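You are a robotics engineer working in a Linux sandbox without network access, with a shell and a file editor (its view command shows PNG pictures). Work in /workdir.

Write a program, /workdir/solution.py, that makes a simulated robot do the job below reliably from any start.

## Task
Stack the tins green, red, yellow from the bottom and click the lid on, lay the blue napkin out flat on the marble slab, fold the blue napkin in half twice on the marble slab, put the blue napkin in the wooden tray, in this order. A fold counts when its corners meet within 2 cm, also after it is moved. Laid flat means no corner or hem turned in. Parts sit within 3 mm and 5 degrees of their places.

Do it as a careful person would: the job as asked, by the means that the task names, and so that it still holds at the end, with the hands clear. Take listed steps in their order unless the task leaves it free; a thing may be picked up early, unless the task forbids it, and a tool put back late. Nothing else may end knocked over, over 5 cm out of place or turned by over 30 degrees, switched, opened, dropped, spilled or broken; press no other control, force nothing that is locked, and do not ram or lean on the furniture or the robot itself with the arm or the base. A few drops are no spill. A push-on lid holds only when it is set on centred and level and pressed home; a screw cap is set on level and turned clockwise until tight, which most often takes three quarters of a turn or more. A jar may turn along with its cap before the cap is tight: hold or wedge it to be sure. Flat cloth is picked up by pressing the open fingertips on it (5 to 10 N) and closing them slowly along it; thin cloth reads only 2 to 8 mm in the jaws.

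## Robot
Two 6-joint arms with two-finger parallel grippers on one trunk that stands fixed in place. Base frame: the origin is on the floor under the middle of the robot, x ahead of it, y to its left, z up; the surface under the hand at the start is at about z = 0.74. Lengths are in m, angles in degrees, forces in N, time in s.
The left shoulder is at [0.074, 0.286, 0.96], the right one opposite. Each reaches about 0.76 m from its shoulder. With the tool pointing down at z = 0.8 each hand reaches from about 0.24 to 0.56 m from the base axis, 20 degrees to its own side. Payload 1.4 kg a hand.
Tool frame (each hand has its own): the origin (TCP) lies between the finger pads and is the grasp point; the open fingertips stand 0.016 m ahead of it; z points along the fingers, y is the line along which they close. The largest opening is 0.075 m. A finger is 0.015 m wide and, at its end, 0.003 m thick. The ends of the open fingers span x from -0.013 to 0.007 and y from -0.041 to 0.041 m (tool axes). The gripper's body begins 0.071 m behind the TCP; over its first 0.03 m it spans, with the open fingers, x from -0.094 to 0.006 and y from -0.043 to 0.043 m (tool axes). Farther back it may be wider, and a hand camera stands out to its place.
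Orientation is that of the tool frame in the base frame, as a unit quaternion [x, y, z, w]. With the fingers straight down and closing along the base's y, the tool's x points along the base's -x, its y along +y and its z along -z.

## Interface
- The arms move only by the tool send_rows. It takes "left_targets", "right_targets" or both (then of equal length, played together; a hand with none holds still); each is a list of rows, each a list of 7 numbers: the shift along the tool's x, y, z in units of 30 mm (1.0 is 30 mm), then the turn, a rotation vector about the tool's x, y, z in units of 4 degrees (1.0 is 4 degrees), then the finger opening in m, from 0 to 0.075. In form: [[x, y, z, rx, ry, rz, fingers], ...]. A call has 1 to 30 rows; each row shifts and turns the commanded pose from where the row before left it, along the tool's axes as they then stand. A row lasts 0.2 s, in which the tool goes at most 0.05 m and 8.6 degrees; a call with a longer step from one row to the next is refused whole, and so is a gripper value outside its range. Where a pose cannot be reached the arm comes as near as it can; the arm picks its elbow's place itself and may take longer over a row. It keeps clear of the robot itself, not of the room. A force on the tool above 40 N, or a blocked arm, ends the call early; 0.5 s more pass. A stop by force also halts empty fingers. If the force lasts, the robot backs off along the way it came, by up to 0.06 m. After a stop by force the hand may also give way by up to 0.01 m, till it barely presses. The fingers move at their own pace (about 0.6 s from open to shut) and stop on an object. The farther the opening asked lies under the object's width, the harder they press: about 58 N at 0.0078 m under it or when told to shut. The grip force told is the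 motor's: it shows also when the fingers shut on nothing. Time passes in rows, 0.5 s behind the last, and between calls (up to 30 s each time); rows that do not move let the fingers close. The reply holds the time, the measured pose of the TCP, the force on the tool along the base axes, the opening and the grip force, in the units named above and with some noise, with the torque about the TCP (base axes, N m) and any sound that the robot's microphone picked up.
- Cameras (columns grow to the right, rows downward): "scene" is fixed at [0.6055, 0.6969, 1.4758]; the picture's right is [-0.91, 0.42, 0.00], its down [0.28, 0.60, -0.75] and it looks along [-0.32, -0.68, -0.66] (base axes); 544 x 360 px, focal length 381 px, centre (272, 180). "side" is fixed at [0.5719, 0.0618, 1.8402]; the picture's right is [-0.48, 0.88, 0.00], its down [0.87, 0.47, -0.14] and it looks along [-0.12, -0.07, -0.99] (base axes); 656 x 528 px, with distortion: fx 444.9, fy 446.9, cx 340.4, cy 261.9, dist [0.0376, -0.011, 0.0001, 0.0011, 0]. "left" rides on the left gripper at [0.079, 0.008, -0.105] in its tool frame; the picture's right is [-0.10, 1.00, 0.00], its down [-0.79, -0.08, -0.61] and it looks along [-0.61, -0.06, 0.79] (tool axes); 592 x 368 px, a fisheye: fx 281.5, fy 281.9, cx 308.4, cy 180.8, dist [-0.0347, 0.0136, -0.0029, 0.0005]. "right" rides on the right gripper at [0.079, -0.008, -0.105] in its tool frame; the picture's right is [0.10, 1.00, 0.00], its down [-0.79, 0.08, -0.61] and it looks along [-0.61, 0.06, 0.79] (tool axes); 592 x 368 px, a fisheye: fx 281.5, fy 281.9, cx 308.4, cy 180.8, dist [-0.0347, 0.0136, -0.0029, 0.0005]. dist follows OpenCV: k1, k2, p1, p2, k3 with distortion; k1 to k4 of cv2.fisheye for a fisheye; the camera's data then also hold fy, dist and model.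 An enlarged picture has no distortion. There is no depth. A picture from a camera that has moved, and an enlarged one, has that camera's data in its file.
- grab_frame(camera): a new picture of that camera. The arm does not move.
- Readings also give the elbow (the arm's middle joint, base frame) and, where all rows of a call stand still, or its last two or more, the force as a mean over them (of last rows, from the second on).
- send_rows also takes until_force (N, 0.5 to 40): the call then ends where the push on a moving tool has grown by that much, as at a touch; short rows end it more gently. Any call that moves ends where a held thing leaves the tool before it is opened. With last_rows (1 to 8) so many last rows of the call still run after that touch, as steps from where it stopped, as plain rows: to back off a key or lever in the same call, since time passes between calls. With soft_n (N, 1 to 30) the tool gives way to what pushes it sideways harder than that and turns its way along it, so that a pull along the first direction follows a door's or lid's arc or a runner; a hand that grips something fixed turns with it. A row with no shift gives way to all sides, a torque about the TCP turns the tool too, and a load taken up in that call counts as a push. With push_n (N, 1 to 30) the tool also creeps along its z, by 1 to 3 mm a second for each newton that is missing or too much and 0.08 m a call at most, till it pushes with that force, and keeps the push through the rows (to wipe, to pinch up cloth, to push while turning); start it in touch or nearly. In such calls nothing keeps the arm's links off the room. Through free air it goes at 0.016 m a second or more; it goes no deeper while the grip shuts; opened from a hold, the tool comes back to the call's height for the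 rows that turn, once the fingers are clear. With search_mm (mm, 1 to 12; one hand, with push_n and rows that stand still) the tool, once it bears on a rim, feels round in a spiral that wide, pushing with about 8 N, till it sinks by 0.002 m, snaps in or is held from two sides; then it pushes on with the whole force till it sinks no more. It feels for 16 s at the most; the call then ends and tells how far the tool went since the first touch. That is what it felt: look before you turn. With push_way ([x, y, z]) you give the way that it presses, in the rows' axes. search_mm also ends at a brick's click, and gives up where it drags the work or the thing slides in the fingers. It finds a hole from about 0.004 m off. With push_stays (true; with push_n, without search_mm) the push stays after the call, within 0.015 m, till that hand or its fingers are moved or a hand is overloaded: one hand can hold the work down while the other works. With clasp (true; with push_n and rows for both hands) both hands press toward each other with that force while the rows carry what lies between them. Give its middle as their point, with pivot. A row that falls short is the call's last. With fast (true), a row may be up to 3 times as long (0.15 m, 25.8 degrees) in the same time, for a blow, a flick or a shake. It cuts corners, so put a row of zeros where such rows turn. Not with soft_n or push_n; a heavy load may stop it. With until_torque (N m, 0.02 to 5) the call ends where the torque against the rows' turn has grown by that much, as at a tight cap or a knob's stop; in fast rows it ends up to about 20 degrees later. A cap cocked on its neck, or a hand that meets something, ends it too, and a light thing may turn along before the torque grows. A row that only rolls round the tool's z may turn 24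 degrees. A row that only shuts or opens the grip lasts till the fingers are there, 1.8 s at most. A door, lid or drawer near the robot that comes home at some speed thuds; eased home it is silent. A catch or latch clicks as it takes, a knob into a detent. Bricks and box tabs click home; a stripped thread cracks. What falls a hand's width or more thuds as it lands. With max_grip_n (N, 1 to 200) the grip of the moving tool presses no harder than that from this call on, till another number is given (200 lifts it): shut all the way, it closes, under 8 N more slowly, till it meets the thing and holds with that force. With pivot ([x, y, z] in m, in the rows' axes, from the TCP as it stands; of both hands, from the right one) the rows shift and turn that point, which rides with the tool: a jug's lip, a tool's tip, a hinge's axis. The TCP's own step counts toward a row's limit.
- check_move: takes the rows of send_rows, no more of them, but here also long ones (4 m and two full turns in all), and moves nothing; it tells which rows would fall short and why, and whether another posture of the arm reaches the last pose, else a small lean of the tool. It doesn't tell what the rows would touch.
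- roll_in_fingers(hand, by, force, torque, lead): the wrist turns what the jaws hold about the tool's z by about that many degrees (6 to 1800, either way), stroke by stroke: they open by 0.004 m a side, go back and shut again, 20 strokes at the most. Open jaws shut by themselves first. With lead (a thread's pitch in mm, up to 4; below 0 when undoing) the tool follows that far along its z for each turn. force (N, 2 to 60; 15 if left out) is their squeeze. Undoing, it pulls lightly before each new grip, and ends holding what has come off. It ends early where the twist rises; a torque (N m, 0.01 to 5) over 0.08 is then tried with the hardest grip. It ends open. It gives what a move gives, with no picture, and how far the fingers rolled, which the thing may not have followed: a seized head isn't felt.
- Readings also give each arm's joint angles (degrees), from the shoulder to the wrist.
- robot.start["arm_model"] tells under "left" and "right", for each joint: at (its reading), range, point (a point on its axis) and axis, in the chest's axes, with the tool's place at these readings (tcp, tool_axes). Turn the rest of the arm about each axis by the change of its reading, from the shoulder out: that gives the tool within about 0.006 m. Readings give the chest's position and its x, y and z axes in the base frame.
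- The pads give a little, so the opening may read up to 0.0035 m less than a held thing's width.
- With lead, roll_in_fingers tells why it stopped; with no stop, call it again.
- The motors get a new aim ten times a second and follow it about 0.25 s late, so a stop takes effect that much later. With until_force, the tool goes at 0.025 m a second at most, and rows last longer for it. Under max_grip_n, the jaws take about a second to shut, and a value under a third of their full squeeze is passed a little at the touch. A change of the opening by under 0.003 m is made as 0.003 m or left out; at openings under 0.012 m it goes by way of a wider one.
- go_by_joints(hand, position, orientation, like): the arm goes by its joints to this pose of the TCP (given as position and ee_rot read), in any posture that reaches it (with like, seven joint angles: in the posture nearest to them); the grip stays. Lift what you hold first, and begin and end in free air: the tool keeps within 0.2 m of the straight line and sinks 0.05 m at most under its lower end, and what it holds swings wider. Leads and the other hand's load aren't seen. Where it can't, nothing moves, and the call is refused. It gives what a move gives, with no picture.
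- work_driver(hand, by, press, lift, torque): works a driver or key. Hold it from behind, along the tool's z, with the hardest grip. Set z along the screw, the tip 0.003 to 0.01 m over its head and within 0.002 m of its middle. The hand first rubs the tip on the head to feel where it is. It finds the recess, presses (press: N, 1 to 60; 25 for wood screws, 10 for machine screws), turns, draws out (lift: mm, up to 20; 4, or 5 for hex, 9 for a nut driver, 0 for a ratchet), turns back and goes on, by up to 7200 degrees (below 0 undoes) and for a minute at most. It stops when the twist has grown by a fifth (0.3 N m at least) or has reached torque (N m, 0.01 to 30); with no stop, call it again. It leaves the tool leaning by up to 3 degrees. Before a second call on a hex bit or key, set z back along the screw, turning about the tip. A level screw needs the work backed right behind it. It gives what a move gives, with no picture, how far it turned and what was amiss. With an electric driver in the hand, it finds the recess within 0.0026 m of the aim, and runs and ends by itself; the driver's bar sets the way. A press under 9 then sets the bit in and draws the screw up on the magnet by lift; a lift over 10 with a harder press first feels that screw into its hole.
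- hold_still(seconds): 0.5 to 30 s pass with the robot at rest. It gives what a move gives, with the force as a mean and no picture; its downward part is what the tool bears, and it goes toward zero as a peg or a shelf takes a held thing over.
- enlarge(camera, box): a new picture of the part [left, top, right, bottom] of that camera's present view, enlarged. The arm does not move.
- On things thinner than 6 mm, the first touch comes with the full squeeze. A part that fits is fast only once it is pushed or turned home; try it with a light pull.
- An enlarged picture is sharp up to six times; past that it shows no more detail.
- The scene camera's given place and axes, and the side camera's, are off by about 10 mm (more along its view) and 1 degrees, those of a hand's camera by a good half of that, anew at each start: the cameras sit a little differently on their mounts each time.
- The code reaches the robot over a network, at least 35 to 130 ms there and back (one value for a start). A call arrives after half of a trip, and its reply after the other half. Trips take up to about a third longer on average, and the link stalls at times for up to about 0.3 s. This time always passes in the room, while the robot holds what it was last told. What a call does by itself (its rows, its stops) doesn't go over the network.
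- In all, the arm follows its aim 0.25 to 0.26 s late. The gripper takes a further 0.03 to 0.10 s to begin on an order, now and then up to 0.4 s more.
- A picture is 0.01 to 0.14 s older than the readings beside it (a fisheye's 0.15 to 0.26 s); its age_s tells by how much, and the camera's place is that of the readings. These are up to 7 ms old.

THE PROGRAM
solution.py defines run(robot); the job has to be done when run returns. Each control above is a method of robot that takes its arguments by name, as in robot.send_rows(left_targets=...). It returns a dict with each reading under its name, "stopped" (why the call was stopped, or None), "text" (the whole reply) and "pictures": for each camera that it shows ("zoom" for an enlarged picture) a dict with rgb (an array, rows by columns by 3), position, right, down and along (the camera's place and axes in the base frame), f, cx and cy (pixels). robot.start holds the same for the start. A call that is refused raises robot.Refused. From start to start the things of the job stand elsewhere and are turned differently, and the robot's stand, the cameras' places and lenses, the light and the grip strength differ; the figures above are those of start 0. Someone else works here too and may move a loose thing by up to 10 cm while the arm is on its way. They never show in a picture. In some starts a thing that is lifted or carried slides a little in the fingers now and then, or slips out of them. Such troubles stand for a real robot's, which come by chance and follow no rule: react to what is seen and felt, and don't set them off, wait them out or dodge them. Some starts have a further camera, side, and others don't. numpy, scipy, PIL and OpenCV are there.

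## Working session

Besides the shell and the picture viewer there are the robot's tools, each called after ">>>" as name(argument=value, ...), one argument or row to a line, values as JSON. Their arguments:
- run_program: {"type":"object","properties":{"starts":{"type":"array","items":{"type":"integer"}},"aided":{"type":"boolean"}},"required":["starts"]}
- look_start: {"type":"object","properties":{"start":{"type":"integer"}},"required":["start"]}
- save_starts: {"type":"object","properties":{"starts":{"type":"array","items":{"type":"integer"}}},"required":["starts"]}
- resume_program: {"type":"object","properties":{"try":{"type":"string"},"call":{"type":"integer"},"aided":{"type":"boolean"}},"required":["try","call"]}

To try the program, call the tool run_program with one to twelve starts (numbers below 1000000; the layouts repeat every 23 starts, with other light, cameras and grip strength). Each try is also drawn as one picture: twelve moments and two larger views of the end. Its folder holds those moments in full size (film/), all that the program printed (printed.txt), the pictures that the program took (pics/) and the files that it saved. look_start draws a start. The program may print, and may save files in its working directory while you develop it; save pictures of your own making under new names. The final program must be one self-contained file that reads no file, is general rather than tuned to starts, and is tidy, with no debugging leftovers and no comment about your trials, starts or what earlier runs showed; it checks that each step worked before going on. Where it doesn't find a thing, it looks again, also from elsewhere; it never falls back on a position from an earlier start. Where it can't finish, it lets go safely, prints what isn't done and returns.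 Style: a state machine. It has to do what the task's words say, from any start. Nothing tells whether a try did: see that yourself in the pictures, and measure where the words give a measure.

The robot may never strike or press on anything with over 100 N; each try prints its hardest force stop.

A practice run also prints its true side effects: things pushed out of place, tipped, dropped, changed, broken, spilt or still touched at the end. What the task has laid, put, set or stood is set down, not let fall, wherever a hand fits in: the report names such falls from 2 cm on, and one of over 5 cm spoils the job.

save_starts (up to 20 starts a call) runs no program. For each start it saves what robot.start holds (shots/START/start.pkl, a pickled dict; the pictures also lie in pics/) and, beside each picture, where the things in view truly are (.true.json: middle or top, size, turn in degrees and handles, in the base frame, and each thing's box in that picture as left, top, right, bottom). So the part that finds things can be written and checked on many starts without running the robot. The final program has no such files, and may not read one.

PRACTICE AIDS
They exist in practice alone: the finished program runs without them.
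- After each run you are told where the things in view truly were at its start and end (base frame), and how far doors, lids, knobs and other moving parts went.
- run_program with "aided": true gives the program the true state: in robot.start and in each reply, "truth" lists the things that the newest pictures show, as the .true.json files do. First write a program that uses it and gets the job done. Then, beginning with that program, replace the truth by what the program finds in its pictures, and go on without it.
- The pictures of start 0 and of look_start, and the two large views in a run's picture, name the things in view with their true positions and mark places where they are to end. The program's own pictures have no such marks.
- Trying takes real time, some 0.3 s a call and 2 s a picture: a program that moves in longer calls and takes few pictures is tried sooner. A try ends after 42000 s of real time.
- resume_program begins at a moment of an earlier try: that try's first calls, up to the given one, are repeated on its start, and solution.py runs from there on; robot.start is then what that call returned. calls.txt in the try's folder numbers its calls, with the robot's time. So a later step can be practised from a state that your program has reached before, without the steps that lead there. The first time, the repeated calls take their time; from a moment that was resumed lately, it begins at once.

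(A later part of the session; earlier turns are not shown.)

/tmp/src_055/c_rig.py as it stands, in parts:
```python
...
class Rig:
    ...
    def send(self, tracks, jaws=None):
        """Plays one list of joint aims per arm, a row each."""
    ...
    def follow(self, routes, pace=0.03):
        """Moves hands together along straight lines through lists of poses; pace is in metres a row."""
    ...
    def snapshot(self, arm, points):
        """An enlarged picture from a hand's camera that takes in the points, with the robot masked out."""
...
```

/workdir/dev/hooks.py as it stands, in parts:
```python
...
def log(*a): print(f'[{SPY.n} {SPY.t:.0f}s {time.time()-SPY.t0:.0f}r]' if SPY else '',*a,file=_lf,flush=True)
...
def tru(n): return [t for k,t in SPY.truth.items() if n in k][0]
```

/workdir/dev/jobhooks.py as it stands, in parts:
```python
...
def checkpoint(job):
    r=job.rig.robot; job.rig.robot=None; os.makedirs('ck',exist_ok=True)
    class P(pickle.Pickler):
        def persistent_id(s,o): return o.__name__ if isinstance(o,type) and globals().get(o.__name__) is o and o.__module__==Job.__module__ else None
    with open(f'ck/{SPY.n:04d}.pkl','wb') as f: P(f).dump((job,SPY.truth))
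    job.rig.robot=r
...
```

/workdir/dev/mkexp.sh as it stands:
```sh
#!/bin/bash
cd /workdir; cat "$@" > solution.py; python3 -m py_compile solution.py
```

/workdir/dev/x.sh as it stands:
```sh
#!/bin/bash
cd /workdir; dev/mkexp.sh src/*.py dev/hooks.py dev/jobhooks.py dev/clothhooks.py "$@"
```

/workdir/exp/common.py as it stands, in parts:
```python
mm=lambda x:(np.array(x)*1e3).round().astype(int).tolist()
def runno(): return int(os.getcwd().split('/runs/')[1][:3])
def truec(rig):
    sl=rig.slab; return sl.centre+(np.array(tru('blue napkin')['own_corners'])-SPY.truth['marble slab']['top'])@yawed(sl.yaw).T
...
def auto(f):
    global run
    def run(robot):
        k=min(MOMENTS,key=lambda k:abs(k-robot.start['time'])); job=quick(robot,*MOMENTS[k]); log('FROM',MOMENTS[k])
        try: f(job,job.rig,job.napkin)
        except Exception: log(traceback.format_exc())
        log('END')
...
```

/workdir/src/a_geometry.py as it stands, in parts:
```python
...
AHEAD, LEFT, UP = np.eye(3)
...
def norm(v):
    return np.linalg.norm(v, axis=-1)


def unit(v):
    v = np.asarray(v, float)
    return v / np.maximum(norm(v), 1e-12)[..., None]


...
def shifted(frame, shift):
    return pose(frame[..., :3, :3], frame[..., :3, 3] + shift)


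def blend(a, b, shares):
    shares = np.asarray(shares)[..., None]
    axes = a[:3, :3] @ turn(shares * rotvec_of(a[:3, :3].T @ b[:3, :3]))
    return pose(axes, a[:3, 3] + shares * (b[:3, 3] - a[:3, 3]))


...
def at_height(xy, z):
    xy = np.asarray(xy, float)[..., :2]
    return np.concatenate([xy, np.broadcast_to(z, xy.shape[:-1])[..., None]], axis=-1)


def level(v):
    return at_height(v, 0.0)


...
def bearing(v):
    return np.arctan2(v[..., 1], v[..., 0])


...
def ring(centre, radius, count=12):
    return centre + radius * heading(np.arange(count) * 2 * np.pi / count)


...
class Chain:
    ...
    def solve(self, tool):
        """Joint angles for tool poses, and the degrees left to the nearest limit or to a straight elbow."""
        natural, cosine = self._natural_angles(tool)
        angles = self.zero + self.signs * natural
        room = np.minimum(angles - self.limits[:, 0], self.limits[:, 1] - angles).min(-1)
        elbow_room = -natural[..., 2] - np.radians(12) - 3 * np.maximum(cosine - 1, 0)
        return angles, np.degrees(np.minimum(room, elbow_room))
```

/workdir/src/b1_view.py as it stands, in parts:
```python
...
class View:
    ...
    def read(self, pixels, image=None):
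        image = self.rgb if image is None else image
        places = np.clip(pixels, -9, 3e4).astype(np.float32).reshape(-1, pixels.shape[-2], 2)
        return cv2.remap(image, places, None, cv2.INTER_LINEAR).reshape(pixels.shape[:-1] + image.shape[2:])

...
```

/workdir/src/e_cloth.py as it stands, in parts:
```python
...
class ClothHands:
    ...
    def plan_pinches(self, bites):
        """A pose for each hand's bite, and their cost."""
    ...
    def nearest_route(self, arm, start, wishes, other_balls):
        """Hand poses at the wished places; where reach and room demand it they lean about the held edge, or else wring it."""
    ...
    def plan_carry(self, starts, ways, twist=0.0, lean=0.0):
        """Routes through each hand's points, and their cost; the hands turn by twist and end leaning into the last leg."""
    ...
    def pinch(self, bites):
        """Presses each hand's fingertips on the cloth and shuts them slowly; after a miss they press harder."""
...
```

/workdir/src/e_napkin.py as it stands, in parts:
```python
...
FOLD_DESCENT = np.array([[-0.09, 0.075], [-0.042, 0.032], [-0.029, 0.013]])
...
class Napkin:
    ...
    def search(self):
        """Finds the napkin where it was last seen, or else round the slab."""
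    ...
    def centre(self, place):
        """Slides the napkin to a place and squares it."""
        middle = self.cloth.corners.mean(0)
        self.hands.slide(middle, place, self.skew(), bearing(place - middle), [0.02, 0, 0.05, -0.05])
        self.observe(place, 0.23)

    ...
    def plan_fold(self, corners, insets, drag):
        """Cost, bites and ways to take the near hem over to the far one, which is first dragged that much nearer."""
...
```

```bash
cd /workdir && sed -n 112,180p src/c_rig.py; cat dev/hooks.py dev/jobhooks.py dev/clothhooks.py
```

```text
    def other(self, arm):
        return self.right if arm is self.left else self.left

    def nearer(self, point):
        return min(self.arms, key=lambda arm: arm.distance(point))

    @property
    def table(self):
        return TABLE_HEIGHT if self.slab is None else self.slab.centre[2] - SLAB_THICKNESS

    def on_surface(self, points):
        return at_height(points, self.table + SLAB_THICKNESS * (self.slab.beyond(level(points)) < 0))

    # ------------------------------------------------------------ keeping clear

    def clearance(self, arm, angles, opening=JAW_OPEN, ignore=(), other_balls=None):
        """The least distance of the arm from the table, the robot and the upright things in posts."""
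        balls, other = arm.balls(angles, opening), self.other(arm)
        others = other.balls(other.angles) if other_balls is None else other_balls
        hand, both_radii = slice(len(HAND_BALLS)), ARM_RADII[:, None] + ARM_RADII
        past_trunk = np.where(LEFT, np.abs(balls), balls) - np.abs(arm.chain.foot) - [0.11, 0.12, -0.05]
        gaps = [(balls[..., 4:, 2] - ARM_RADII[4:]).min(-1) - self.table - TRAY_HEIGHT + 0.004,
                arms_apart(balls, others),
                (norm(balls[..., hand, None, :] - balls[..., None, -3:, :]) - both_radii[hand, -3:]).min((-1, -2)) - 0.015,
                (norm(np.maximum(past_trunk, 0)) - ARM_RADII)[..., :-3].min(-1)]
        for name, (top, radius) in self.posts.items():
            if name not in ignore:
                beside, above = norm(level(balls - top)) - radius, balls[..., 2] - top[2]
                gaps.append((np.hypot(np.maximum(beside, 0), np.maximum(above, 0)) - ARM_RADII).min(-1))
        return np.min(gaps, axis=0)

    def strain(self, arm, targets, opening, ignore=(), other_balls=None):
        """A cost for poses: small in easy reach, infinite out of reach or too close to something."""
        angles, room = arm.solve(targets)
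        clear = self.clearance(arm, angles, opening, ignore, other_balls)
        cost = np.maximum(12 - room, 0) / 12 + np.maximum(0.025 - clear, 0) / 0.025
        return np.where((room > 2) & (clear > 0.004), cost, np.inf)

    @staticmethod
    def cheapest_route(arm, options, costs, start):
        """Picks one pose from each row of options so that costs and joint travel are least; returns poses and cost."""
        totals, previous, choices = np.zeros(1), arm.solve(start)[0][None], []
        for angles, cost in zip(arm.solve(options)[0], costs):
            ways = totals + 10 * cdist(angles, previous, "sqeuclidean")
            totals, previous = ways.min(1) + cost, angles
            choices.append(ways.argmin(1))
        picks = [totals.argmin()]
        for choice in choices[:0:-1]:
            picks.insert(0, choice[picks[0]])
        return options[np.arange(len(options)), picks], totals.min()

    # ------------------------------------------------------------ moving

    def note(self, reply):
        for arm in self.arms:
            arm.read(reply)
        self.sounds += " ".join(line for line in reply["text"].splitlines() if line.startswith("heard"))

    def wait(self, seconds=0.5):
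        self.note(self.robot.hold_still(seconds=seconds))

    def send(self, tracks, jaws=None):
        """Plays one list of joint aims per arm, a row each."""
        rows = {}
        for arm, track in tracks.items():
            poses = arm.chain.forward(np.array([arm.aim, *track])) @ pose(np.eye(3), -TIP_AHEAD * UP)
            steps = inverse(poses[:-1]) @ poses[1:]
            openings = np.broadcast_to((jaws or {}).get(arm, arm.jaw), len(track))
            rows[arm] = np.c_[steps[:, :3, 3] / 0.03, np.degrees(rotvec_of(steps[:, :3, :3])) / 4, openings]


# ================================================================ DEV HOOKS
import pickle, time, os, traceback, copy
np.set_printoptions(precision=4, suppress=True, linewidth=180)
_lf = open('log.txt', 'a') if '/runs/' in os.getcwd() else None
class Spy:
    def __init__(s, robot, n=0):
        s._r=robot; s.n=n; s.start=robot.start; s.Refused=robot.Refused; s.truth={}; s.t=robot.start.get('time',0); s.see(robot.start); s.t0=time.time(); print(time.strftime('%H:%M:%S'),file=_lf)
    def see(s,r):
        for t in r.get('truth') or []: s.truth[t['name']]=t
        s.t=r.get('time',s.t); s.last=r
    def __getattr__(s, name):
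        f=getattr(s._r,name)
        def call(**k):
            s.n+=1; r=f(**k); s.see(r)
            extra=[l for l in r['text'].splitlines() if not l.startswith(('time','left_','right_','chest','taken')) and 'f, cx' not in l and 'joints allow' not in l]
            if extra or r['stopped']: log('  REPLY',name,r['stopped'],extra,r.get('left_joint angles'),r.get('right_joint angles'))
            return r
        return call
SPY=None; SHOTS=[]
def log(*a): print(f'[{SPY.n} {SPY.t:.0f}s {time.time()-SPY.t0:.0f}r]' if SPY else '',*a,file=_lf,flush=True)
def keep(view,tag='',**k):
    v=copy.copy(view); v.rgb=view.rgb.clip(0,255).astype(np.uint8)
    os.makedirs('v',exist_ok=True); pickle.dump(dict(view=v.__dict__,tag=tag,n=SPY.n,truth=copy.deepcopy(SPY.truth),**k),open(f'v/{SPY.n:04d}.pkl','wb'))
def _wrap(cls,name,after):
    f=getattr(cls,name)
    def g(self,*a,**k):
        r=f(self,*a,**k); after(self,r,*a,**k); return r
    setattr(cls,name,g)
_keep=lambda rig,v,arm,*a,**k: keep(v,arm.name,hand=arm.pose,opening=arm.opening,slab=rig.slab.__dict__)
_wrap(Rig,'snapshot',_keep); _wrap(Rig,'look',_keep)
_FIX={}
def fixed(cam,c,r,tag=''):
    if cam not in _FIX: _FIX[cam]=View(SPY.grab_frame(camera=cam)['pictures'][cam])
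    v=_FIX[cam]; px=v.project(np.array(c)+r*np.r_[np.eye(3),-np.eye(3)])
    box=np.clip(np.r_[px.min(0),px.max(0)],0,np.r_[v.size,v.size]).round().astype(int).tolist()
    try: keep(View(SPY.enlarge(camera=cam,box=box)['pictures']['zoom']),cam+' '+str(tag))
    except SPY.Refused as e: log('refused',e)
def tru(n): return [t for k,t in SPY.truth.items() if n in k][0]
def rel(a,b):
    try: return ((np.array(tru(a)['centre'])-tru(b)['centre'])*1e3).round(1),tru(a)['tilt']
    except Exception: return ''
def _cg(t,v): h=t.held; log('  grip',t.load,(t.grip[:3,3]*1e3).round(1),'tilt',np.degrees(h[:2,2]).round(1),'open',t.carrier.opening)
_wrap(Tiffin,'check_grip',_cg)
_wrap(Tiffin,'plan',lambda t,r,n:log('PLAN',n,r[0].name,r[2]))
_wrap(Tiffin,'aim_at_stack',lambda t,r:log('  aimed',rel(t.load,t.stack[-1]),((t.held[:3,3]-t.places[t.stack[-1]])*1e3).round(1)))
_wrap(Tiffin,'refind',lambda t,r,a,n:log('  refind',n,r[:3,3],np.degrees(r[:2,2]).round(1)))
Job.note=lambda j,e:log('SETBACK',j.state,repr(e),[f.name for f in traceback.extract_tb(e.__traceback__) if f.name!='g'][1:])
def checkpoint(job):
    r=job.rig.robot; job.rig.robot=None; os.makedirs('ck',exist_ok=True)
    class P(pickle.Pickler):
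        def persistent_id(s,o): return o.__name__ if isinstance(o,type) and globals().get(o.__name__) is o and o.__module__==Job.__module__ else None
    with open(f'ck/{SPY.n:04d}.pkl','wb') as f: P(f).dump((job,SPY.truth))
    job.rig.robot=r
def restore(robot,run,n):
    global SPY
    class U(pickle.Unpickler):
        def persistent_load(s,name): return globals()[name]
    job,truth=U(open(f'/workdir/runs/{run}/ck/{n:04d}.pkl','rb')).load()
    SPY=job.rig.robot=Spy(robot,n); SPY.truth={**truth,**SPY.truth}
    return job
_wrap(Job,'step',lambda j,r:(log('STATE ->',j.state),checkpoint(j)))
RESUME=None
def main(job): job.run()
def run(robot):
    global SPY
    if RESUME: job=restore(robot,*RESUME)
    else: SPY=Spy(robot); job=Job(SPY)
    try: main(job)
    except Exception: log(traceback.format_exc())
    log('END')
def quick(robot,run,n,base=0):
    job=restore(robot,run,n); SPY.n=base
    job.__dict__.setdefault('scrapes',0); job.folds=job.folds or 0; job.napkin.hands.misses=0; JOB[0]=job
    for a in job.rig.arms: a.read(robot.start); a.aim=a.angles; a.jaw=a.opening if a.opening>0.008 else 0.0
    return job
def nap(tag=''):
    t=tru('blue napkin'); c=np.array(t['own_corners']); log('NAP',tag,(c*1e3).round().astype(int).tolist(),'open',t['lies_open'],'top',t['top_z'],'jaws',[round(SPY.last[h+'_opening']*1e3,1) for h in HANDS if h+'_opening' in SPY.last]); return c
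def desc(p): return f"yaw {np.degrees(bearing(-(turn_onto(p[:3, 2], -UP) @ p[:3, 0]))):.0f} z {p[:3,2].round(2)}"
def close_up(rig,arm,r=0.06): rig.snapshot(arm,ring(arm.tip,r))
def script(f,*ck):
    global run
    def run(robot):
        job=quick(robot,*ck)
        try: f(job,job.rig,ClothHands(job.rig))
        except Exception: log(traceback.format_exc())
        log('END')
LASTN={}
def _ci(c,r,plan,views): LASTN['views']=list(views)
_wrap(Cloth,'__init__',_ci)
def _dump():
    os.makedirs('n',exist_ok=True); pickle.dump(LASTN['d'],open(f"n/{LASTN['d']['n']:04d}.pkl",'wb'))
def _obs(n,r,centre,*a):
    c=n.cloth; im=np.zeros(c.plan.points.shape,np.uint8)
    for v in LASTN['views'][::-1]:
        s=v.shows(c.plan.points); im[s]=v.sample(c.plan.points).clip(0,255)[s]
    t=SPY.truth.get('blue napkin'); sl=n.rig.slab; tc=None
    if t: tc=sl.centre+(np.array(t['own_corners'])-SPY.truth['marble slab']['top'])@yawed(sl.yaw).T
    who=[f.name for f in traceback.extract_stack() if f.name not in('g','_obs')][-1]
    LASTN['d']=dict(n=SPY.n,who=who,im=cv2.imencode('.png',im)[1],centre=c.plan.points.mean((0,1)),c=c.centre,outline=c.outline,hem=c.near_hem(),true=tc,open=t and t['lies_open'],bites=[],slab=sl.__dict__); _dump()
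    log('  seen',who,len(LASTN['views']),'share',round(c.share,2),'hem',norm(np.diff(c.near_hem(),axis=0)).round(3),'open',t and t['lies_open'])
_wrap(Napkin,'observe',_obs)
_pinch=ClothHands.pinch
def _pn(h,bites,*a):
    if 'd' in LASTN: LASTN['d']['bites']+=[(b.edge,b.inward) for b in bites.values()]; _dump()
    try: _pinch(h,bites,*a)
    finally: log('  drawn',[(a.name,round(a.opening*1e3,1),mm(a.tip-b.middle),desc(a.pose)) for a,b in bites.items()])
ClothHands.pinch=_pn
FILM=False
_follow=Rig.follow
def _fo(rig,routes,pace=0.03):
    r=np.array(list(routes.values())[0])
    if FILM and traceback.extract_stack()[-2].name=='carry' and r[:,2,3].max()>1.0:
        j=r[:,2,3].argmax()+1; _follow(rig,{a:q[:j] for a,q in routes.items()},pace)
        fixed('scene',np.mean([a.tip for a in routes],0)-0.16*UP,0.21,'hang'); routes={a:q[j:] for a,q in routes.items()}
    _follow(rig,routes,pace)
Rig.follow=_fo
Cloth.__getstate__=lambda c:{**c.__dict__,'views':[]}
Plan.__getstate__=lambda p:{**p.__dict__,'points':p.points.astype(np.float32)}
def _shape(j,r,*a):
    c=j.napkin.cloth
    try:
        co=c.corners; sides=np.roll(co,-1,0)-co; m=lambda x:(np.array(x)*1e3).round().astype(int).tolist()
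        s=['sides',m(norm(sides)),'cg',m(c.gaps(co)),'eg',m(c.gaps((co+np.linspace(0.1,.9,12)[:,None,None]*sides).reshape(-1,3)).max())]
        if 'blue napkin' in SPY.truth: tc=np.array(tru('blue napkin')['own_corners']); s+=['true',m(norm(np.roll(tc,-1,0)-tc)),m(norm(tc[:2]-tc[2:])),tru('blue napkin')['lies_open']]
        log('  SHAPE',j.state,'->',r,*s)
        if j.folds and 'blue napkin' in SPY.truth: nap()
    except Exception as e: log('  SHAPE',e)
_wrap(Job,'next_for_napkin',_shape)
def _sw(s,r,views,guess,legs,reach,margin):
    e=''
    if 'blue napkin' in SPY.truth: c=truec(JOB[0].rig); d=c-r[0]; e=mm(d[norm(d)<0.06])
    log('  swatch','top' if not margin else 'low','shift',mm(r[0]-guess)[:2],'fit',round(r[1],2),'true-found',e)
_wrap(Swatch,'find',_sw)
JOB=[None]
_step=Job.step
def _st(j): JOB[0]=j; _step(j)
Job.step=_st
LIMIT=2400
def _lim(j,r):
    if time.time()-SPY.t0>LIMIT and not j.folds: raise TimeoutError('dev limit')
_wrap(Job,'step',_lim)
```

```bash
cd /workdir && cat dev/v.py dev/vv.py dev/logs.sh dev/ed.py; cat exp/common4.py; ls runs | tail -20; cat runs/065*/printed.txt | cut -c1-400
```

```text
#!/usr/bin/env python3
# v.py run lo hi [cols size tagfilter]
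from lib import *
a=sys.argv[1:]
os.system("rm -f /workdir/view/v.png"); vs=views(a[0],int(a[1]),int(a[2])); cols=int(a[3]) if len(a)>3 else 4; sz=int(a[4]) if len(a)>4 else 400
if len(a)>5: vs=[d for d in vs if any(t in d['tag'] for t in a[5].split(','))]
vs=list({d['n']:d for d in vs}.values()); print(len(vs)); save('v',montage([label(u8(d['v'].rgb),f"{d['n']} {d['tag']}") for d in vs],cols,sz,sz))
#!/usr/bin/env python3
# vv.py runs(comma) slice cols size [tags]
from lib import *
a=sys.argv[1:]; os.system("rm -f /workdir/view/v.png"); ims=[]
for r in sorted(sum([glob.glob(f'/workdir/runs/{x}')+glob.glob(f'/workdir/runs/{x}_*') for x in a[0].split(',')],[])):
    r=os.path.basename(r); fs=sorted(glob.glob(rundir(r)+'/v/*.pkl'))[-int(os.environ.get('LAST',60)):]
    vs=[d for d in map(lv,fs) if len(a)<5 or any(t in d['tag'] for t in a[4].split(','))]
    ims+=[label(cv2.resize(u8(d['v'].rgb),None,fx=int(a[3])/max(d['v'].size),fy=int(a[3])/max(d['v'].size),interpolation=cv2.INTER_AREA),f"{r.replace('_start','/')} {d['n']} {d['tag']}") for d in eval(f'vs[{a[1]}]')]
print(len(ims)); save('v',montage(ims,int(a[2]),int(a[3]),max(i.shape[0] for i in ims)))
#!/bin/bash
# logs.sh RUN [grep pattern] [width]
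for d in /workdir/runs/$1*; do echo "== $(basename $d)"; grep -v "^    \|^$\|Traceback" $d/log.txt | grep -E "${2:-.}" | sed "s/np.float64//g" | cut -c1-${3:-170}; done
def ed(f,*pairs):
    f=f if f[0]=='/' else '/workdir/'+f; s=open(f).read()
    for a,b in zip(pairs[::2],pairs[1::2]):
        assert s.count(a)==1,(s.count(a),a)
        s=s.replace(a,b)
    open(f,'w').write(s)

def cut(f,a,b,new=''):
    f='/workdir/'+f; s=open(f).read(); i=s.index(a); j=s.index(b,i) if b else len(s); open(f,'w').write(s[:i]+new+s[j:])
def ordered(rig):
    c=truec(rig); return np.argsort(bearing(c-c.mean(0)))
def arc(s,e,pts): return [at_height(s+(e-s)*u,0.75+z) for u,z in pts]
def land(rig,h,goals,on,tag,d=0.028,lean=0.0,twist=0.0,zl=0.012):
    arms=list(goals)
    ways={a:arc(a.tip,goals[a]-d*on,((0.5,0.075),(0.9,0.032),(1,zl))) for a in arms}
    h.carry(ways,twist,lean,0.015)
    rig.settle({a:pose(a.true_pose(a.aim)[:3,:3],ways[a][-1]) for a in arms},0.0015,3); peek(rig,arms,tag+' landed',r=0.18 if len(arms)>1 else 0.12)
    log('TIPS',[mm(a.tip-goals[a]) for a in arms])
    for a in arms: close_up(rig,a,0.07)
    rig.set_jaws(dict.fromkeys(arms,0.06)); h.holders=[]
    rig.follow({a:[shifted(a.pose,0.04*UP)] for a in arms},0.015)
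    for a in arms: rig.snapshot(a,ring(goals[a],0.08))
    closeups(rig,goals.values(),tag+' released',0.06 if len(arms)>1 else 0.1)
def fold_a(job,rig,n,d=0.028,ins=0.028,xc=0.33):
    h=n.hands; o=ordered(rig); nr,fr,fl,nl=at_height(truec(rig)[o],0.75); log('order',o)
    al=unit(nl-nr); on=np.cross(al,UP)
    for a,g in zip(rig.arms,GRIPS): grip(rig,a,g)
    bites={rig.left:Bite(nl-ins*al,on,20,d),rig.right:Bite(nr+ins*al,on,20,d)}
    h.pinch(bites); peek(rig,list(bites),'pinched',())
    half=(norm(nl-nr)/2-ins)*LEFT; apex=np.array([xc,rig.slab.centre[1]-np.clip(rig.slab.centre[1],-0.015,0.015),0.85])
    h.carry({a:[a.tip+0.03*UP,apex+s*half] for a,s in zip(rig.arms,(1,-1))},-bearing(on),0,0.015); peek(rig,list(bites),'apex')
    nr,fr,fl,nl=at_height(truec(rig)[o],0.75); al=unit(fl-fr); on=np.cross(al,UP)
    for a,c in zip(rig.arms,(fl,fr)): rig.look(a,ring(c,0.09))
    m=(fl+fr)/2; hl=norm(half)
    land(rig,h,{rig.left:m+hl*al,rig.right:m-hl*al},on,'A',d,twist=bearing(on))
    n.observe(m-0.08*on,0.19); checkpoint(job); return o
def fold_b(job,rig,n,o,ins=0.06,d=0.028):
    h=n.hands; nr,fr,fl,nl=at_height(truec(rig)[o],0.75); L,R=(nl+fl)/2,(nr+fr)/2; on=unit(R-L); back=np.cross(on,UP); a=rig.left; rig.rest(rig.right)
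    h.pinch({a:Bite(L+ins*back,on,20,d)}); peek(rig,[a],'pinched',r=0.1); close_up(rig,a,0.09)
    h.carry({a:arc(a.tip,R+ins*back-d*on,((0.08,0.03),(0.27,0.075),(0.5,0.105)))},0,0,0.015); peek(rig,[a],'apex',r=0.15)
    nr,fr,fl,nl=at_height(truec(rig)[o],0.75); R=(nr+fr)/2; rig.look(a,ring(R+0.07*back,0.11))
    land(rig,h,{a:R+ins*back},on,'B',d,zl=0.016)
    n.observe(R+0.08*(back-on),0.14); checkpoint(job)
def wipe(rig,goals,on,tag,back=0.045,z=0.006,force=6):
    R={a:a.pose[:3,:3] for a in goals}
    P=lambda u,z:{a:pose(R[a],at_height(goals[a]+u*on,0.75+z)) for a in goals}
    rig.set_jaws(dict.fromkeys(goals,0.0))
    rig.follow({a:[P(-back,0.04)[a],P(-back,z+0.002)[a]] for a in goals},0.015); rig.settle(P(-back,z),0.0012,3)
    rig.follow({a:[p] for a,p in P(-0.008,z).items()},0.005); rig.settle(P(-0.008,z),0.0012,2)
    rig.press({a:-force*UP for a in goals},3); log('WIPED',tag,mm(truec(rig)-[0,0,0.75]),[mm(a.tip-goals[a]) for a in goals])
    rig.follow({a:[P(-0.008,z+0.002)[a],P(-0.02,0.05)[a]] for a in goals},0.015)
    rig.set_jaws(dict.fromkeys(goals,0.06))
    for a in goals: rig.snapshot(a,ring(goals[a],0.08))
    closeups(rig,[],tag+' wiped')
def case():
    p='/tmp/case'; k=int(open(p).read()); open(p,'w').write(str(k+1)); log('CASE',k,CASES[k]); return CASES[k]
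def runno(): return int(os.getcwd().split('/runs/')[1][:3])
def let_out(rig,arms,on,w=0.05,up=0.04):
    T={}
    for a in arms:
        p=a.true_pose(a.aim); y=p[:3,1]*np.sign(p[:3,1]@on)
        T[a]=a.solve(shifted(p,np.linspace(0,w/2,4)[1:,None]*y))[0]
    rig.send(T,dict.fromkeys(arms,np.linspace(0,w,4)[1:]))
    rig.follow({a:[shifted(a.pose,up*UP)] for a in arms},0.02)
def dipped(deg):
    po=ClothHands.pinch_options
    def g(h,arm,bite,ob):
        p,c=po(h,arm,bite,ob); return pose(turn(np.radians(deg)*np.cross(bite.inward,UP))@p[:,:3,:3],p[:,:3,3]),c
    ClothHands.pinch_options=g
051_start9
052_start12
053_start3
054_start14
054_start15
054_start16
054_start19
054_start7
054_start9
055_start15
056_start15
057_start15
058_start15
059_start15
060_start15
061_start15
062_start15
063_start15
064_start15
065_start15
```

```bash
cd /workdir && dev/logs.sh 065 "." 330 | head -60; ls runs/065*/v | tr '\n' ' '
```

```text
== 065_start15
22:15:57
[286 381s 0r] FROM ('054_start15', 286, 286)
[295 393s 12r]   seen search 3 share 1.02 hem [0.317] open 0.96
[295 393s 12r]   SHAPE find_napkin -> fold_once sides [308, 299, 312, 314] cg [4, 2, 1, 6] eg 6 true [313, 300, 307, 314] [437, 435] 0.96
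[295 393s 12r] STATE -> fold_once
[304 416s 44r]   drawn [('left', 1.8, [-6, -1, 3], 'yaw -87 z [ 0.03  0.16 -0.99]'), ('right', 1.8, [-1, -3, 1], 'yaw 87 z [ 0.08  0.56 -0.82]')]
[310 421s 63r]   swatch low shift [6, -11] fit 0.98 true-found [[1, 0, -1]]
[310 421s 63r]   swatch low shift [-6, -14] fit 0.99 true-found [[-4, -1, -1]]
[313 424s 76r]   landed [([2, 0, 1], [0.04, 0.16, -0.99], [[2, 23, 15], [28, 29, -13]]), ([2, 2, 1], [0.07, 0.57, -0.82], [[28, -29, -13], [-8, -25, 8]])]
[326 443s 100r]   seen fold 2 share 0.52 hem [0.331] open 0.49
[326 443s 100r]   swatch top shift [-13, -3] fit 0.94 true-found [[2, 3, -1], [14, 3, -4]]
[326 443s 100r]   swatch top shift [4, 2] fit 0.8 true-found [[-4, -1, -4]]
[326 443s 100r]   SHAPE fold_once -> turn_strip sides [155, 299, 156, 327] cg [2, 2, 2, 2] eg 3 true [12, 301, 63, 271] [301, 274] 0.49
[326 443s 100r] NAP  [[444, 434, 754], [456, 434, 751], [455, 133, 751], [408, 166, 777]] open 0.49 top 0.777 jaws []
[326 443s 100r] STATE -> turn_strip
[328 443s 101r] SPREAD fold_once [12, 63] [[444, 434, 4], [456, 434, 1], [455, 133, 1], [408, 166, 27]] top 27
[348 475s 183r]   seen swivel 1 share 0.55 hem [0.169] open 0.49
[348 475s 186r]   SHAPE turn_strip -> fold_twice sides [320, 158, 305, 167] cg [3, 1, 2, 2] eg 6 true [12, 310, 66, 272] [308, 276] 0.49
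[348 475s 186r] NAP  [[262, 289, 754], [261, 301, 751], [570, 279, 751], [528, 235, 776]] open 0.49 top 0.776 jaws []
[348 475s 186r] STATE -> fold_twice
[349 475s 188r] SPREAD turn_strip [12, 66] [[262, 289, 4], [261, 301, 1], [570, 279, 1], [528, 235, 26]] top 26
[358 500s 242r]   REPLY send_rows stopped in row 9 (right hand): the held thing left the tool; the commanded pose is now the measured one ['stopped in row 9 (right hand): the held thing left the tool; the commanded pose is now the measured one'] [-7.3, 10.1, 0.0, 150.3, 22.2, 58.9, -100.8] [64.5, 40.6, 0.0, 105.1, -3.3, 81.3, -1
[359 501s 248r]   drawn [('left', 2.1, [-5, -2, 6], 'yaw -93 z [ 0.01 -0.49 -0.87]'), ('right', 2.1, [2, 3, 6], 'yaw 81 z [ 0.14  0.58 -0.8 ]')]
[360 501s 251r] SETBACK fold_twice Refused('row 2 steps farther than a row can; nothing moved') ['fold_twice', 'fold_twice', 'fold', 'carry', '_fo', 'follow', 'send', 'call', 'call', '_answer']
[362 505s 260r] STATE -> find_napkin
[363 505s 260r] SPREAD fold_twice [7, 67] [[244, 267, 2], [246, 274, 1], [548, 273, 1], [507, 226, 26]] top 26
[367 513s 267r]   seen search 1 share 0.56 hem [0.154] open 0.48
[367 513s 267r]   SHAPE find_napkin -> centre sides [315, 166, 303, 178] cg [15, 7, 1, 9] eg 15 true [7, 302, 67, 267] [304, 267] 0.48
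[367 513s 267r] NAP  [[244, 267, 752], [246, 274, 751], [548, 273, 751], [507, 226, 776]] open 0.48 top 0.776 jaws []
[367 513s 267r] STATE -> centre
[380 537s 309r]   seen centre 2 share 0.52 hem [0.157] open 0.49
[380 537s 309r]   SHAPE centre -> fold_twice sides [312, 156, 305, 157] cg [1, 3, 3, 7] eg 6 true [6, 306, 67, 271] [308, 270] 0.49
[380 537s 309r] NAP  [[248, 285, 752], [249, 291, 751], [555, 305, 751], [516, 257, 776]] open 0.49 top 0.776 jaws []
[380 537s 309r] STATE -> fold_twice
[387 557s 350r]   REPLY send_rows stopped in row 9 (left hand): the held thing left the tool; the commanded pose is now the measured one ['stopped in row 9 (left hand): the held thing left the tool; the commanded pose is now the measured one'] [-12.9, 8.7, 0.0, 154.1, 20.4, 53.5, -101.3] [63.5, 40.0, 0.0, 109.8, -12.6, 76.5, -17
[388 558s 354r]   drawn [('left', 2.1, [-4, -1, 6], 'yaw -88 z [ 0.07 -0.56 -0.82]'), ('right', 8.4, [2, 0, 6], 'yaw 87 z [ 0.1   0.66 -0.74]')]
[394 562s 378r]   swatch low shift [0, 8] fit 0.82 true-found [[-1, 4, -1]]
[394 562s 378r]   swatch low shift [31, 17] fit 0.65 true-found []
[397 566s 400r]   landed [([1, 0, 0], [0.07, -0.57, -0.82], [[-1, 9, -6], [0, 2, -6], [4, 52, -12], [-7, 5, -11]]), ([4, 3, 8], [0.28, 0.64, -0.72], [])]
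[416 587s 433r]   seen fold 4 share 0.27 hem [0.166] open 0.26
[416 587s 433r]   swatch top shift [-11, 12] fit 0.42 true-found [[15, -20, 10], [-3, -42, 21], [-13, 8, -4], [-21, -41, 4]]
[419 591s 437r]   SHAPE fold_twice -> turn_packet sides [155, 172, 149, 159] cg [3, 19, 1, 1] eg 10 true [30, 57, 50, 42] [42, 25] 0.26
[419 591s 437r] NAP  [[490, 296, 765], [472, 274, 776], [462, 324, 751], [454, 275, 759]] open 0.26 top 0.777 jaws []
[419 591s 437r] STATE -> turn_packet
[420 591s 437r] SPREAD fold_twice [30, 42, 42, 57, 25, 50] [[490, 296, 15], [472, 274, 26], [462, 324, 1], [454, 275, 9]] top 27
[440 623s 559r]   seen swivel 1 share 0.27 hem [0.098] open 0.26
[443 627s 562r]   SHAPE turn_packet -> put_away sides [163, 153, 161, 157] cg [16, 2, 1, 1] eg 10 true [31, 57, 51, 44] [42, 25] 0.26
[443 627s 562r] NAP  [[481, 253, 765], [473, 281, 776], [520, 261, 751], [483, 296, 758]] open 0.26 top 0.776 jaws []
[443 627s 562r] STATE -> put_away
[444 627s 563r] SPREAD turn_packet [31, 42, 44, 57, 25, 51] [[481, 253, 15], [473, 281, 26], [520, 261, 1], [483, 296, 8]] top 26
[451 644s 633r]   drawn [('left', 6.3, [-6, 4, 4], 'yaw 87 z [-0.01  0.3  -0.95]')]
[458 660s 683r]   seen put_away 1 share 0.27 hem [0.132] open 0.26
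[467 669s 691r]   SHAPE put_away -> done sides [168, 153, 146, 157] cg [16, 1, 1, 3] eg 10 true [36, 57, 51, 46] [45, 23] 0.26
[467 669s 691r] NAP  [[523, 523, 760], [514, 556, 772], [562, 540, 746], [520, 568, 753]] open 0.26 top 0.772 jaws []
[467 669s 691r] STATE -> done
[468 669s 692r] SPREAD put_away [36, 45, 46, 57, 23, 51] [[523, 523, 10], [514, 556, 22], [562, 540, -4], [520, 568, 3]] top 22
[468 669s 692r] END
0289.pkl 0292.pkl 0295.pkl 0308.pkl 0310.pkl 0317.pkl 0319.pkl 0323.pkl 0326.pkl 0328.pkl 0348.pkl 0349.pkl 0363.pkl 0367.pkl 0377.pkl 0380.pkl 0392.pkl 0394.pkl 0401.pkl 0403.pkl 0407.pkl 0410.pkl 0413.pkl 0416.pkl 0419.pkl 0420.pkl 0440.pkl 0443.pkl 0444.pkl 0458.pkl 0461.pkl 0464.pkl 0467.pkl 0468.pkl 
```

```bash
cd /workdir/dev && python3 v.py 065_start15 308 328 3 520
```

```text
7
```

View /workdir/view/v.png

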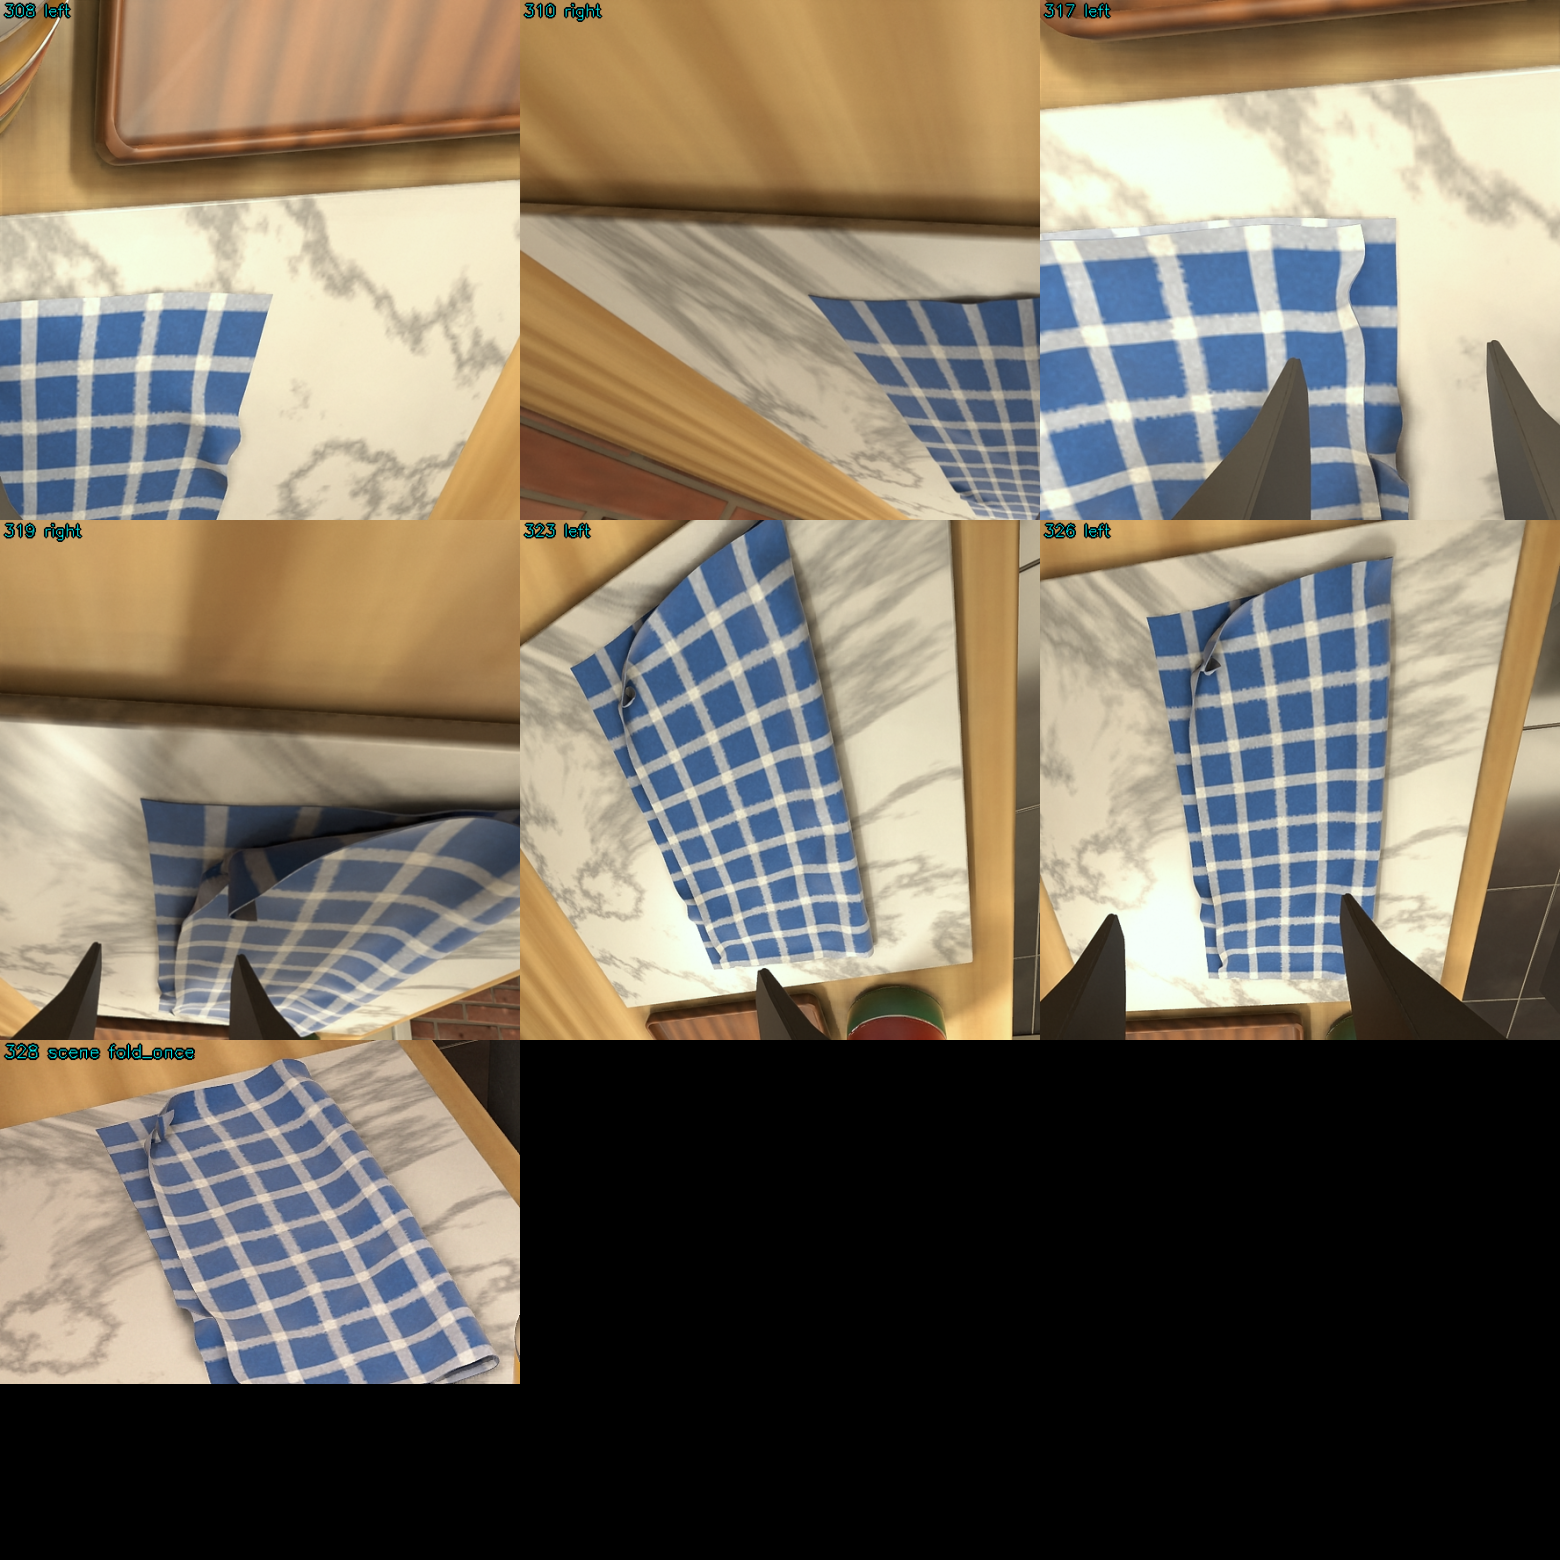

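```bash
cd /workdir && cat > exp/h.py <<'EOF'
def resample(route,count):
    s=np.r_[0,np.cumsum(norm(np.diff(route[:,:3,3],axis=0)))]; u=np.interp(np.linspace(0,1,count+1)[1:]*s[-1],s,np.arange(len(s)))
    i=np.minimum(u.astype(int),len(s)-2)
    return np.array([blend(route[k],route[k+1],x-k) for k,x in zip(i,u)])
def order(rig):
    c=truec(rig); return np.argsort(bearing(c-c.mean(0)))
def quick_fold(job,rig,n,ins=0.036,rows=10,pause=1,wide=0.048,depth=0.028):
    h=n.hands; o=order(rig); c0=at_height(truec(rig)[o],rig.slab.centre[2])
    _,bites,ways,far=n.plan_fold(c0,(ins,ins),0.0)
    for b in bites.values(): b.depth=depth
    poses,_=h.plan_pinches(bites); routes,cost=h.plan_carry(poses,{a:w[:-1] for a,w in ways.items()})
    h.pinch(bites); c1=truec(rig)[o]; log('pinch moved',mm(c1-c0))
    far2=at_height(c1[[2,1]],far[0,2]); along=unit(far2[0]-far2[1]); on=np.cross(along,UP); span=norm(level(rig.left.tip-rig.right.tip))
    ends={a:far2.mean(0)+FOLD_DESCENT[-1]@[on,UP]+s*span/2*along-(depth-0.028)*on for a,s in zip(rig.arms,(1,-1))}
    T={}; op=np.linspace(0,wide,4)[1:]
    for a in rig.arms:
        r=resample(np.array([poses[a],*routes[a]]),rows); r=shifted(r,np.linspace(0,1,rows+1)[1:,None]*(ends[a]-r[-1,:3,3]))
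        y=r[-1,:3,1]*np.sign(r[-1,:3,1]@on)
        T[a]=a.solve(np.concatenate([r,[r[-1]]*pause,shifted(r[-1],op[:,None]/2*y)]))[0]
    rig.send(T,dict.fromkeys(T,np.r_[np.zeros(rows+pause),op])); h.holders=[]
    log('opened',[mm(a.tip-ends[a]-wide/2*on) for a in rig.arms],'low moved',mm((truec(rig)[o]-c1)[[2,1]]),'top',mm(truec(rig)[o][[3,0]]-truec(rig)[o][[2,1]]))
    rig.follow({a:h.nearest_route(a,a.pose,shifted(a.pose,np.outer([0.02,0.045],UP)),None)[0] for a in rig.arms})
    for a in rig.arms: rig.snapshot(a,ring(ends[a],0.08))
    c=truec(rig)[o]; log('RESULT',mm(c[[3,0]]-c[[2,1]]),mm(norm(c[[3,0]]-c[[2,1]])),'top',mm(tru('blue napkin')['top_z']-0.75)); checkpoint(job)
CASES={66:dict(),67:dict(ins=0.055),68:dict(ins=0.02),69:dict(ins=0.075)}
auto(lambda j,r,n:(log('CASE',CASES[runno()]),quick_fold(j,r,n,**CASES[runno()])))
EOF
dev/x.sh exp/common.py exp/h.py; python3 -c "import solution"
```

```text
(no output)
```

>>> resume_program(
  try="054_start15",
  call=286,
  aided=true,
)

```text
start 15: the program ran to its end; ended at 414 s after 11 calls; force stops 0; side effects: lunch napkin is still touched; picture: runs/066_start15/film.png
truly, at the start (base frame, m): green tiffin tin middle [0.295, 0.54, 0.763], turned -90.0 degrees; red tiffin tin middle [0.307, 0.056, 0.763], turned -113.0 degrees; yellow tiffin tin middle [0.277, 0.66, 0.763], turned 119.0 degrees; tiffin lid middle [0.272, -0.083, 0.754], turned 131.0 degrees; blue napkin middle [0.556, 0.024, 0.76], its own corners [[0.559, 0.053, 0.741], [0.631, -0.002, 0.742], [0.59, 0.061, 0.778], [0.464, 0.024, 0.741]], 21% lying open; marble slab top [0.41, 0.29, 0.75], turned -90.0 degrees; lunch tray top [0.468, 0.6, 0.745], turned -89.0 degrees; wooden tray middle [0.468, 0.6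, 0.751], turned -89.0 degrees
truly, at the end (base frame, m): green tiffin tin middle [0.295, 0.54, 0.763], turned -90.0 degrees; red tiffin tin middle [0.295, 0.541, 0.803], turned -43.0 degrees; yellow tiffin tin middle [0.295, 0.542, 0.843], turned 121.0 degrees; tiffin lid middle [0.295, 0.542, 0.874], turned -148.0 degrees; blue napkin middle [0.391, 0.285, 0.752], its own corners [[0.236, 0.434, 0.751], [0.54, 0.444, 0.751], [0.549, 0.138, 0.751], [0.25, 0.141, 0.755]], 92% lying open; marble slab top [0.41, 0.29, 0.75], turned -90.0 degrees; lunch tray top [0.468, 0.6, 0.745], turned -89.0 degrees; wooden tray middle [0.468, 0.6, 0.751], turned -89.0 degrees
```

```bash
cd /workdir; dev/logs.sh 066 "." 230
```

```text
== 066_start15
22:31:40
[286 381s 0r] FROM ('054_start15', 286, 286)
[286 381s 0r] CASE {}
[295 409s 53r]   REPLY send_rows stopped in row 8 (left hand): the held thing left the tool; the commanded pose is now the measured one ['stopped in row 8 (left hand): the held thing left the tool; the commanded pose is now the me
[296 414s 68r]   drawn [('left', 1.8, [-10, 0, 4], 'yaw -86 z [ 0.    0.18 -0.98]'), ('right', 1.8, [0, 2, 5], 'yaw 94 z [ 0.01  0.49 -0.87]')]
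[296 414s 68r] pinch moved [[-12, 15, 5], [-19, -11, 1], [-14, -5, 1], [-5, -5, 1]]
  File "solution.py", line 2236, in run
  File "solution.py", line 2280, in <lambda>
  File "solution.py", line 2274, in quick_fold
  File "solution.py", line 862, in send
  File "solution.py", line 2093, in call
Refused: row 2 steps farther than a row can; nothing moved
[297 414s 69r] END
```

```bash
cd /workdir && tail -14 runs/066_start15/calls.txt | cut -c1-200; sed -n 300,316p runs/065_start15/calls.txt | cut -c1-200;  sed -n 355,361p runs/065_start15/calls.txt | cut -c1-200
```

```text
283 373.7 s enlarge
284 380.1 s send_rows
285 381.1 s hold_still
286 381.2 s enlarge
287 386.3 s send_rows
288 390.4 s send_rows
289 395.4 s send_rows
290 396.8 s send_rows
291 397.7 s send_rows
292 398.5 s send_rows
293 399.3 s send_rows
294 400.4 s send_rows
295 408.6 s send_rows
296 414.2 s send_rows
300 409.4 s send_rows
301 410.1 s send_rows
302 410.9 s send_rows
303 412.1 s send_rows
304 415.5 s send_rows
305 417.5 s send_rows
306 418.4 s send_rows
307 419.5 s hold_still
308 419.6 s enlarge
309 420.7 s hold_still
310 420.8 s enlarge
311 421.9 s send_rows
312 423.3 s send_rows
313 424.1 s send_rows
314 425.2 s send_rows
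315 426.3 s send_rows
316 427.4 s hold_still
355 494.0 s send_rows
356 494.8 s send_rows
357 496.0 s send_rows
358 500.4 s send_rows
359 501.4 s send_rows
360 502.8 s send_rows
361 504.9 s send_rows
```

```bash
cd /workdir && python3 - <<'EOF'
import glob,re
for d in sorted(glob.glob('runs/0[4-6]*')):
    try: L=open(d+'/log.txt').read().splitlines(); T={int(l.split()[0]):float(l.split()[1]) for l in open(d+'/calls.txt') if l.split()[0].isdigit()}
    except Exception as e: continue
    out=[]
    for i,l in enumerate(L):
        m=re.match(r'\[(\d+) ',l)
        if m and ' drawn ' in l:
            n=int(m[1]); st='left the tool' in L[i-1]
            try: out.append(('S%s:%.1f+'%(re.search(r'row (\d+)',L[i-1])[1],T[n-1]-T[n-2]) if st else '')+'%.1f'%(T[n]-T[n-1]))
            except Exception: pass
    if out and d>'runs/053': print(d[5:],' '.join(out))
EOF
grep REPLY runs/066*/log.txt
```

```text
053_start3 1.4 1.6
054_start14 1.4 1.4 2.1 2.3 2.1 2.3 1.3 1.9 2.1
054_start15 2.1 2.0 2.2 2.2 1.2
054_start16 S9:1.0+1.2 2.5 2.3 2.4 2.0 S17:5.7+1.0 1.8
054_start19 1.3 2.4 2.2 2.2 2.3 2.3 1.3
054_start7 2.3 1.9 S9:1.0+0.8 1.7 1.6 2.0 2.3
054_start9 1.2 2.3 2.5 1.9 2.2 1.9 1.8
055_start15 1.8
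057_start15 1.8 1.2
058_start15 1.8 1.1
059_start15 1.7
061_start15 1.7 1.2
062_start15 1.7 1.5
063_start15 1.7
064_start15 1.7
065_start15 3.4 S9:4.4+1.0 S9:1.0+1.5 3.9
066_start15 S8:8.2+5.6
[295 409s 53r]   REPLY send_rows stopped in row 8 (left hand): the held thing left the tool; the commanded pose is now the measured one ['stopped in row 8 (left hand): the held thing left the tool; the commanded pose is now the measured one'] [-10.6, 9.3, 0.0, 156.0, 12.4, 98.4, -96.4] [64.3, 46.3, 0.0, 90.6, 14.3, 76.4, -26.2]
```

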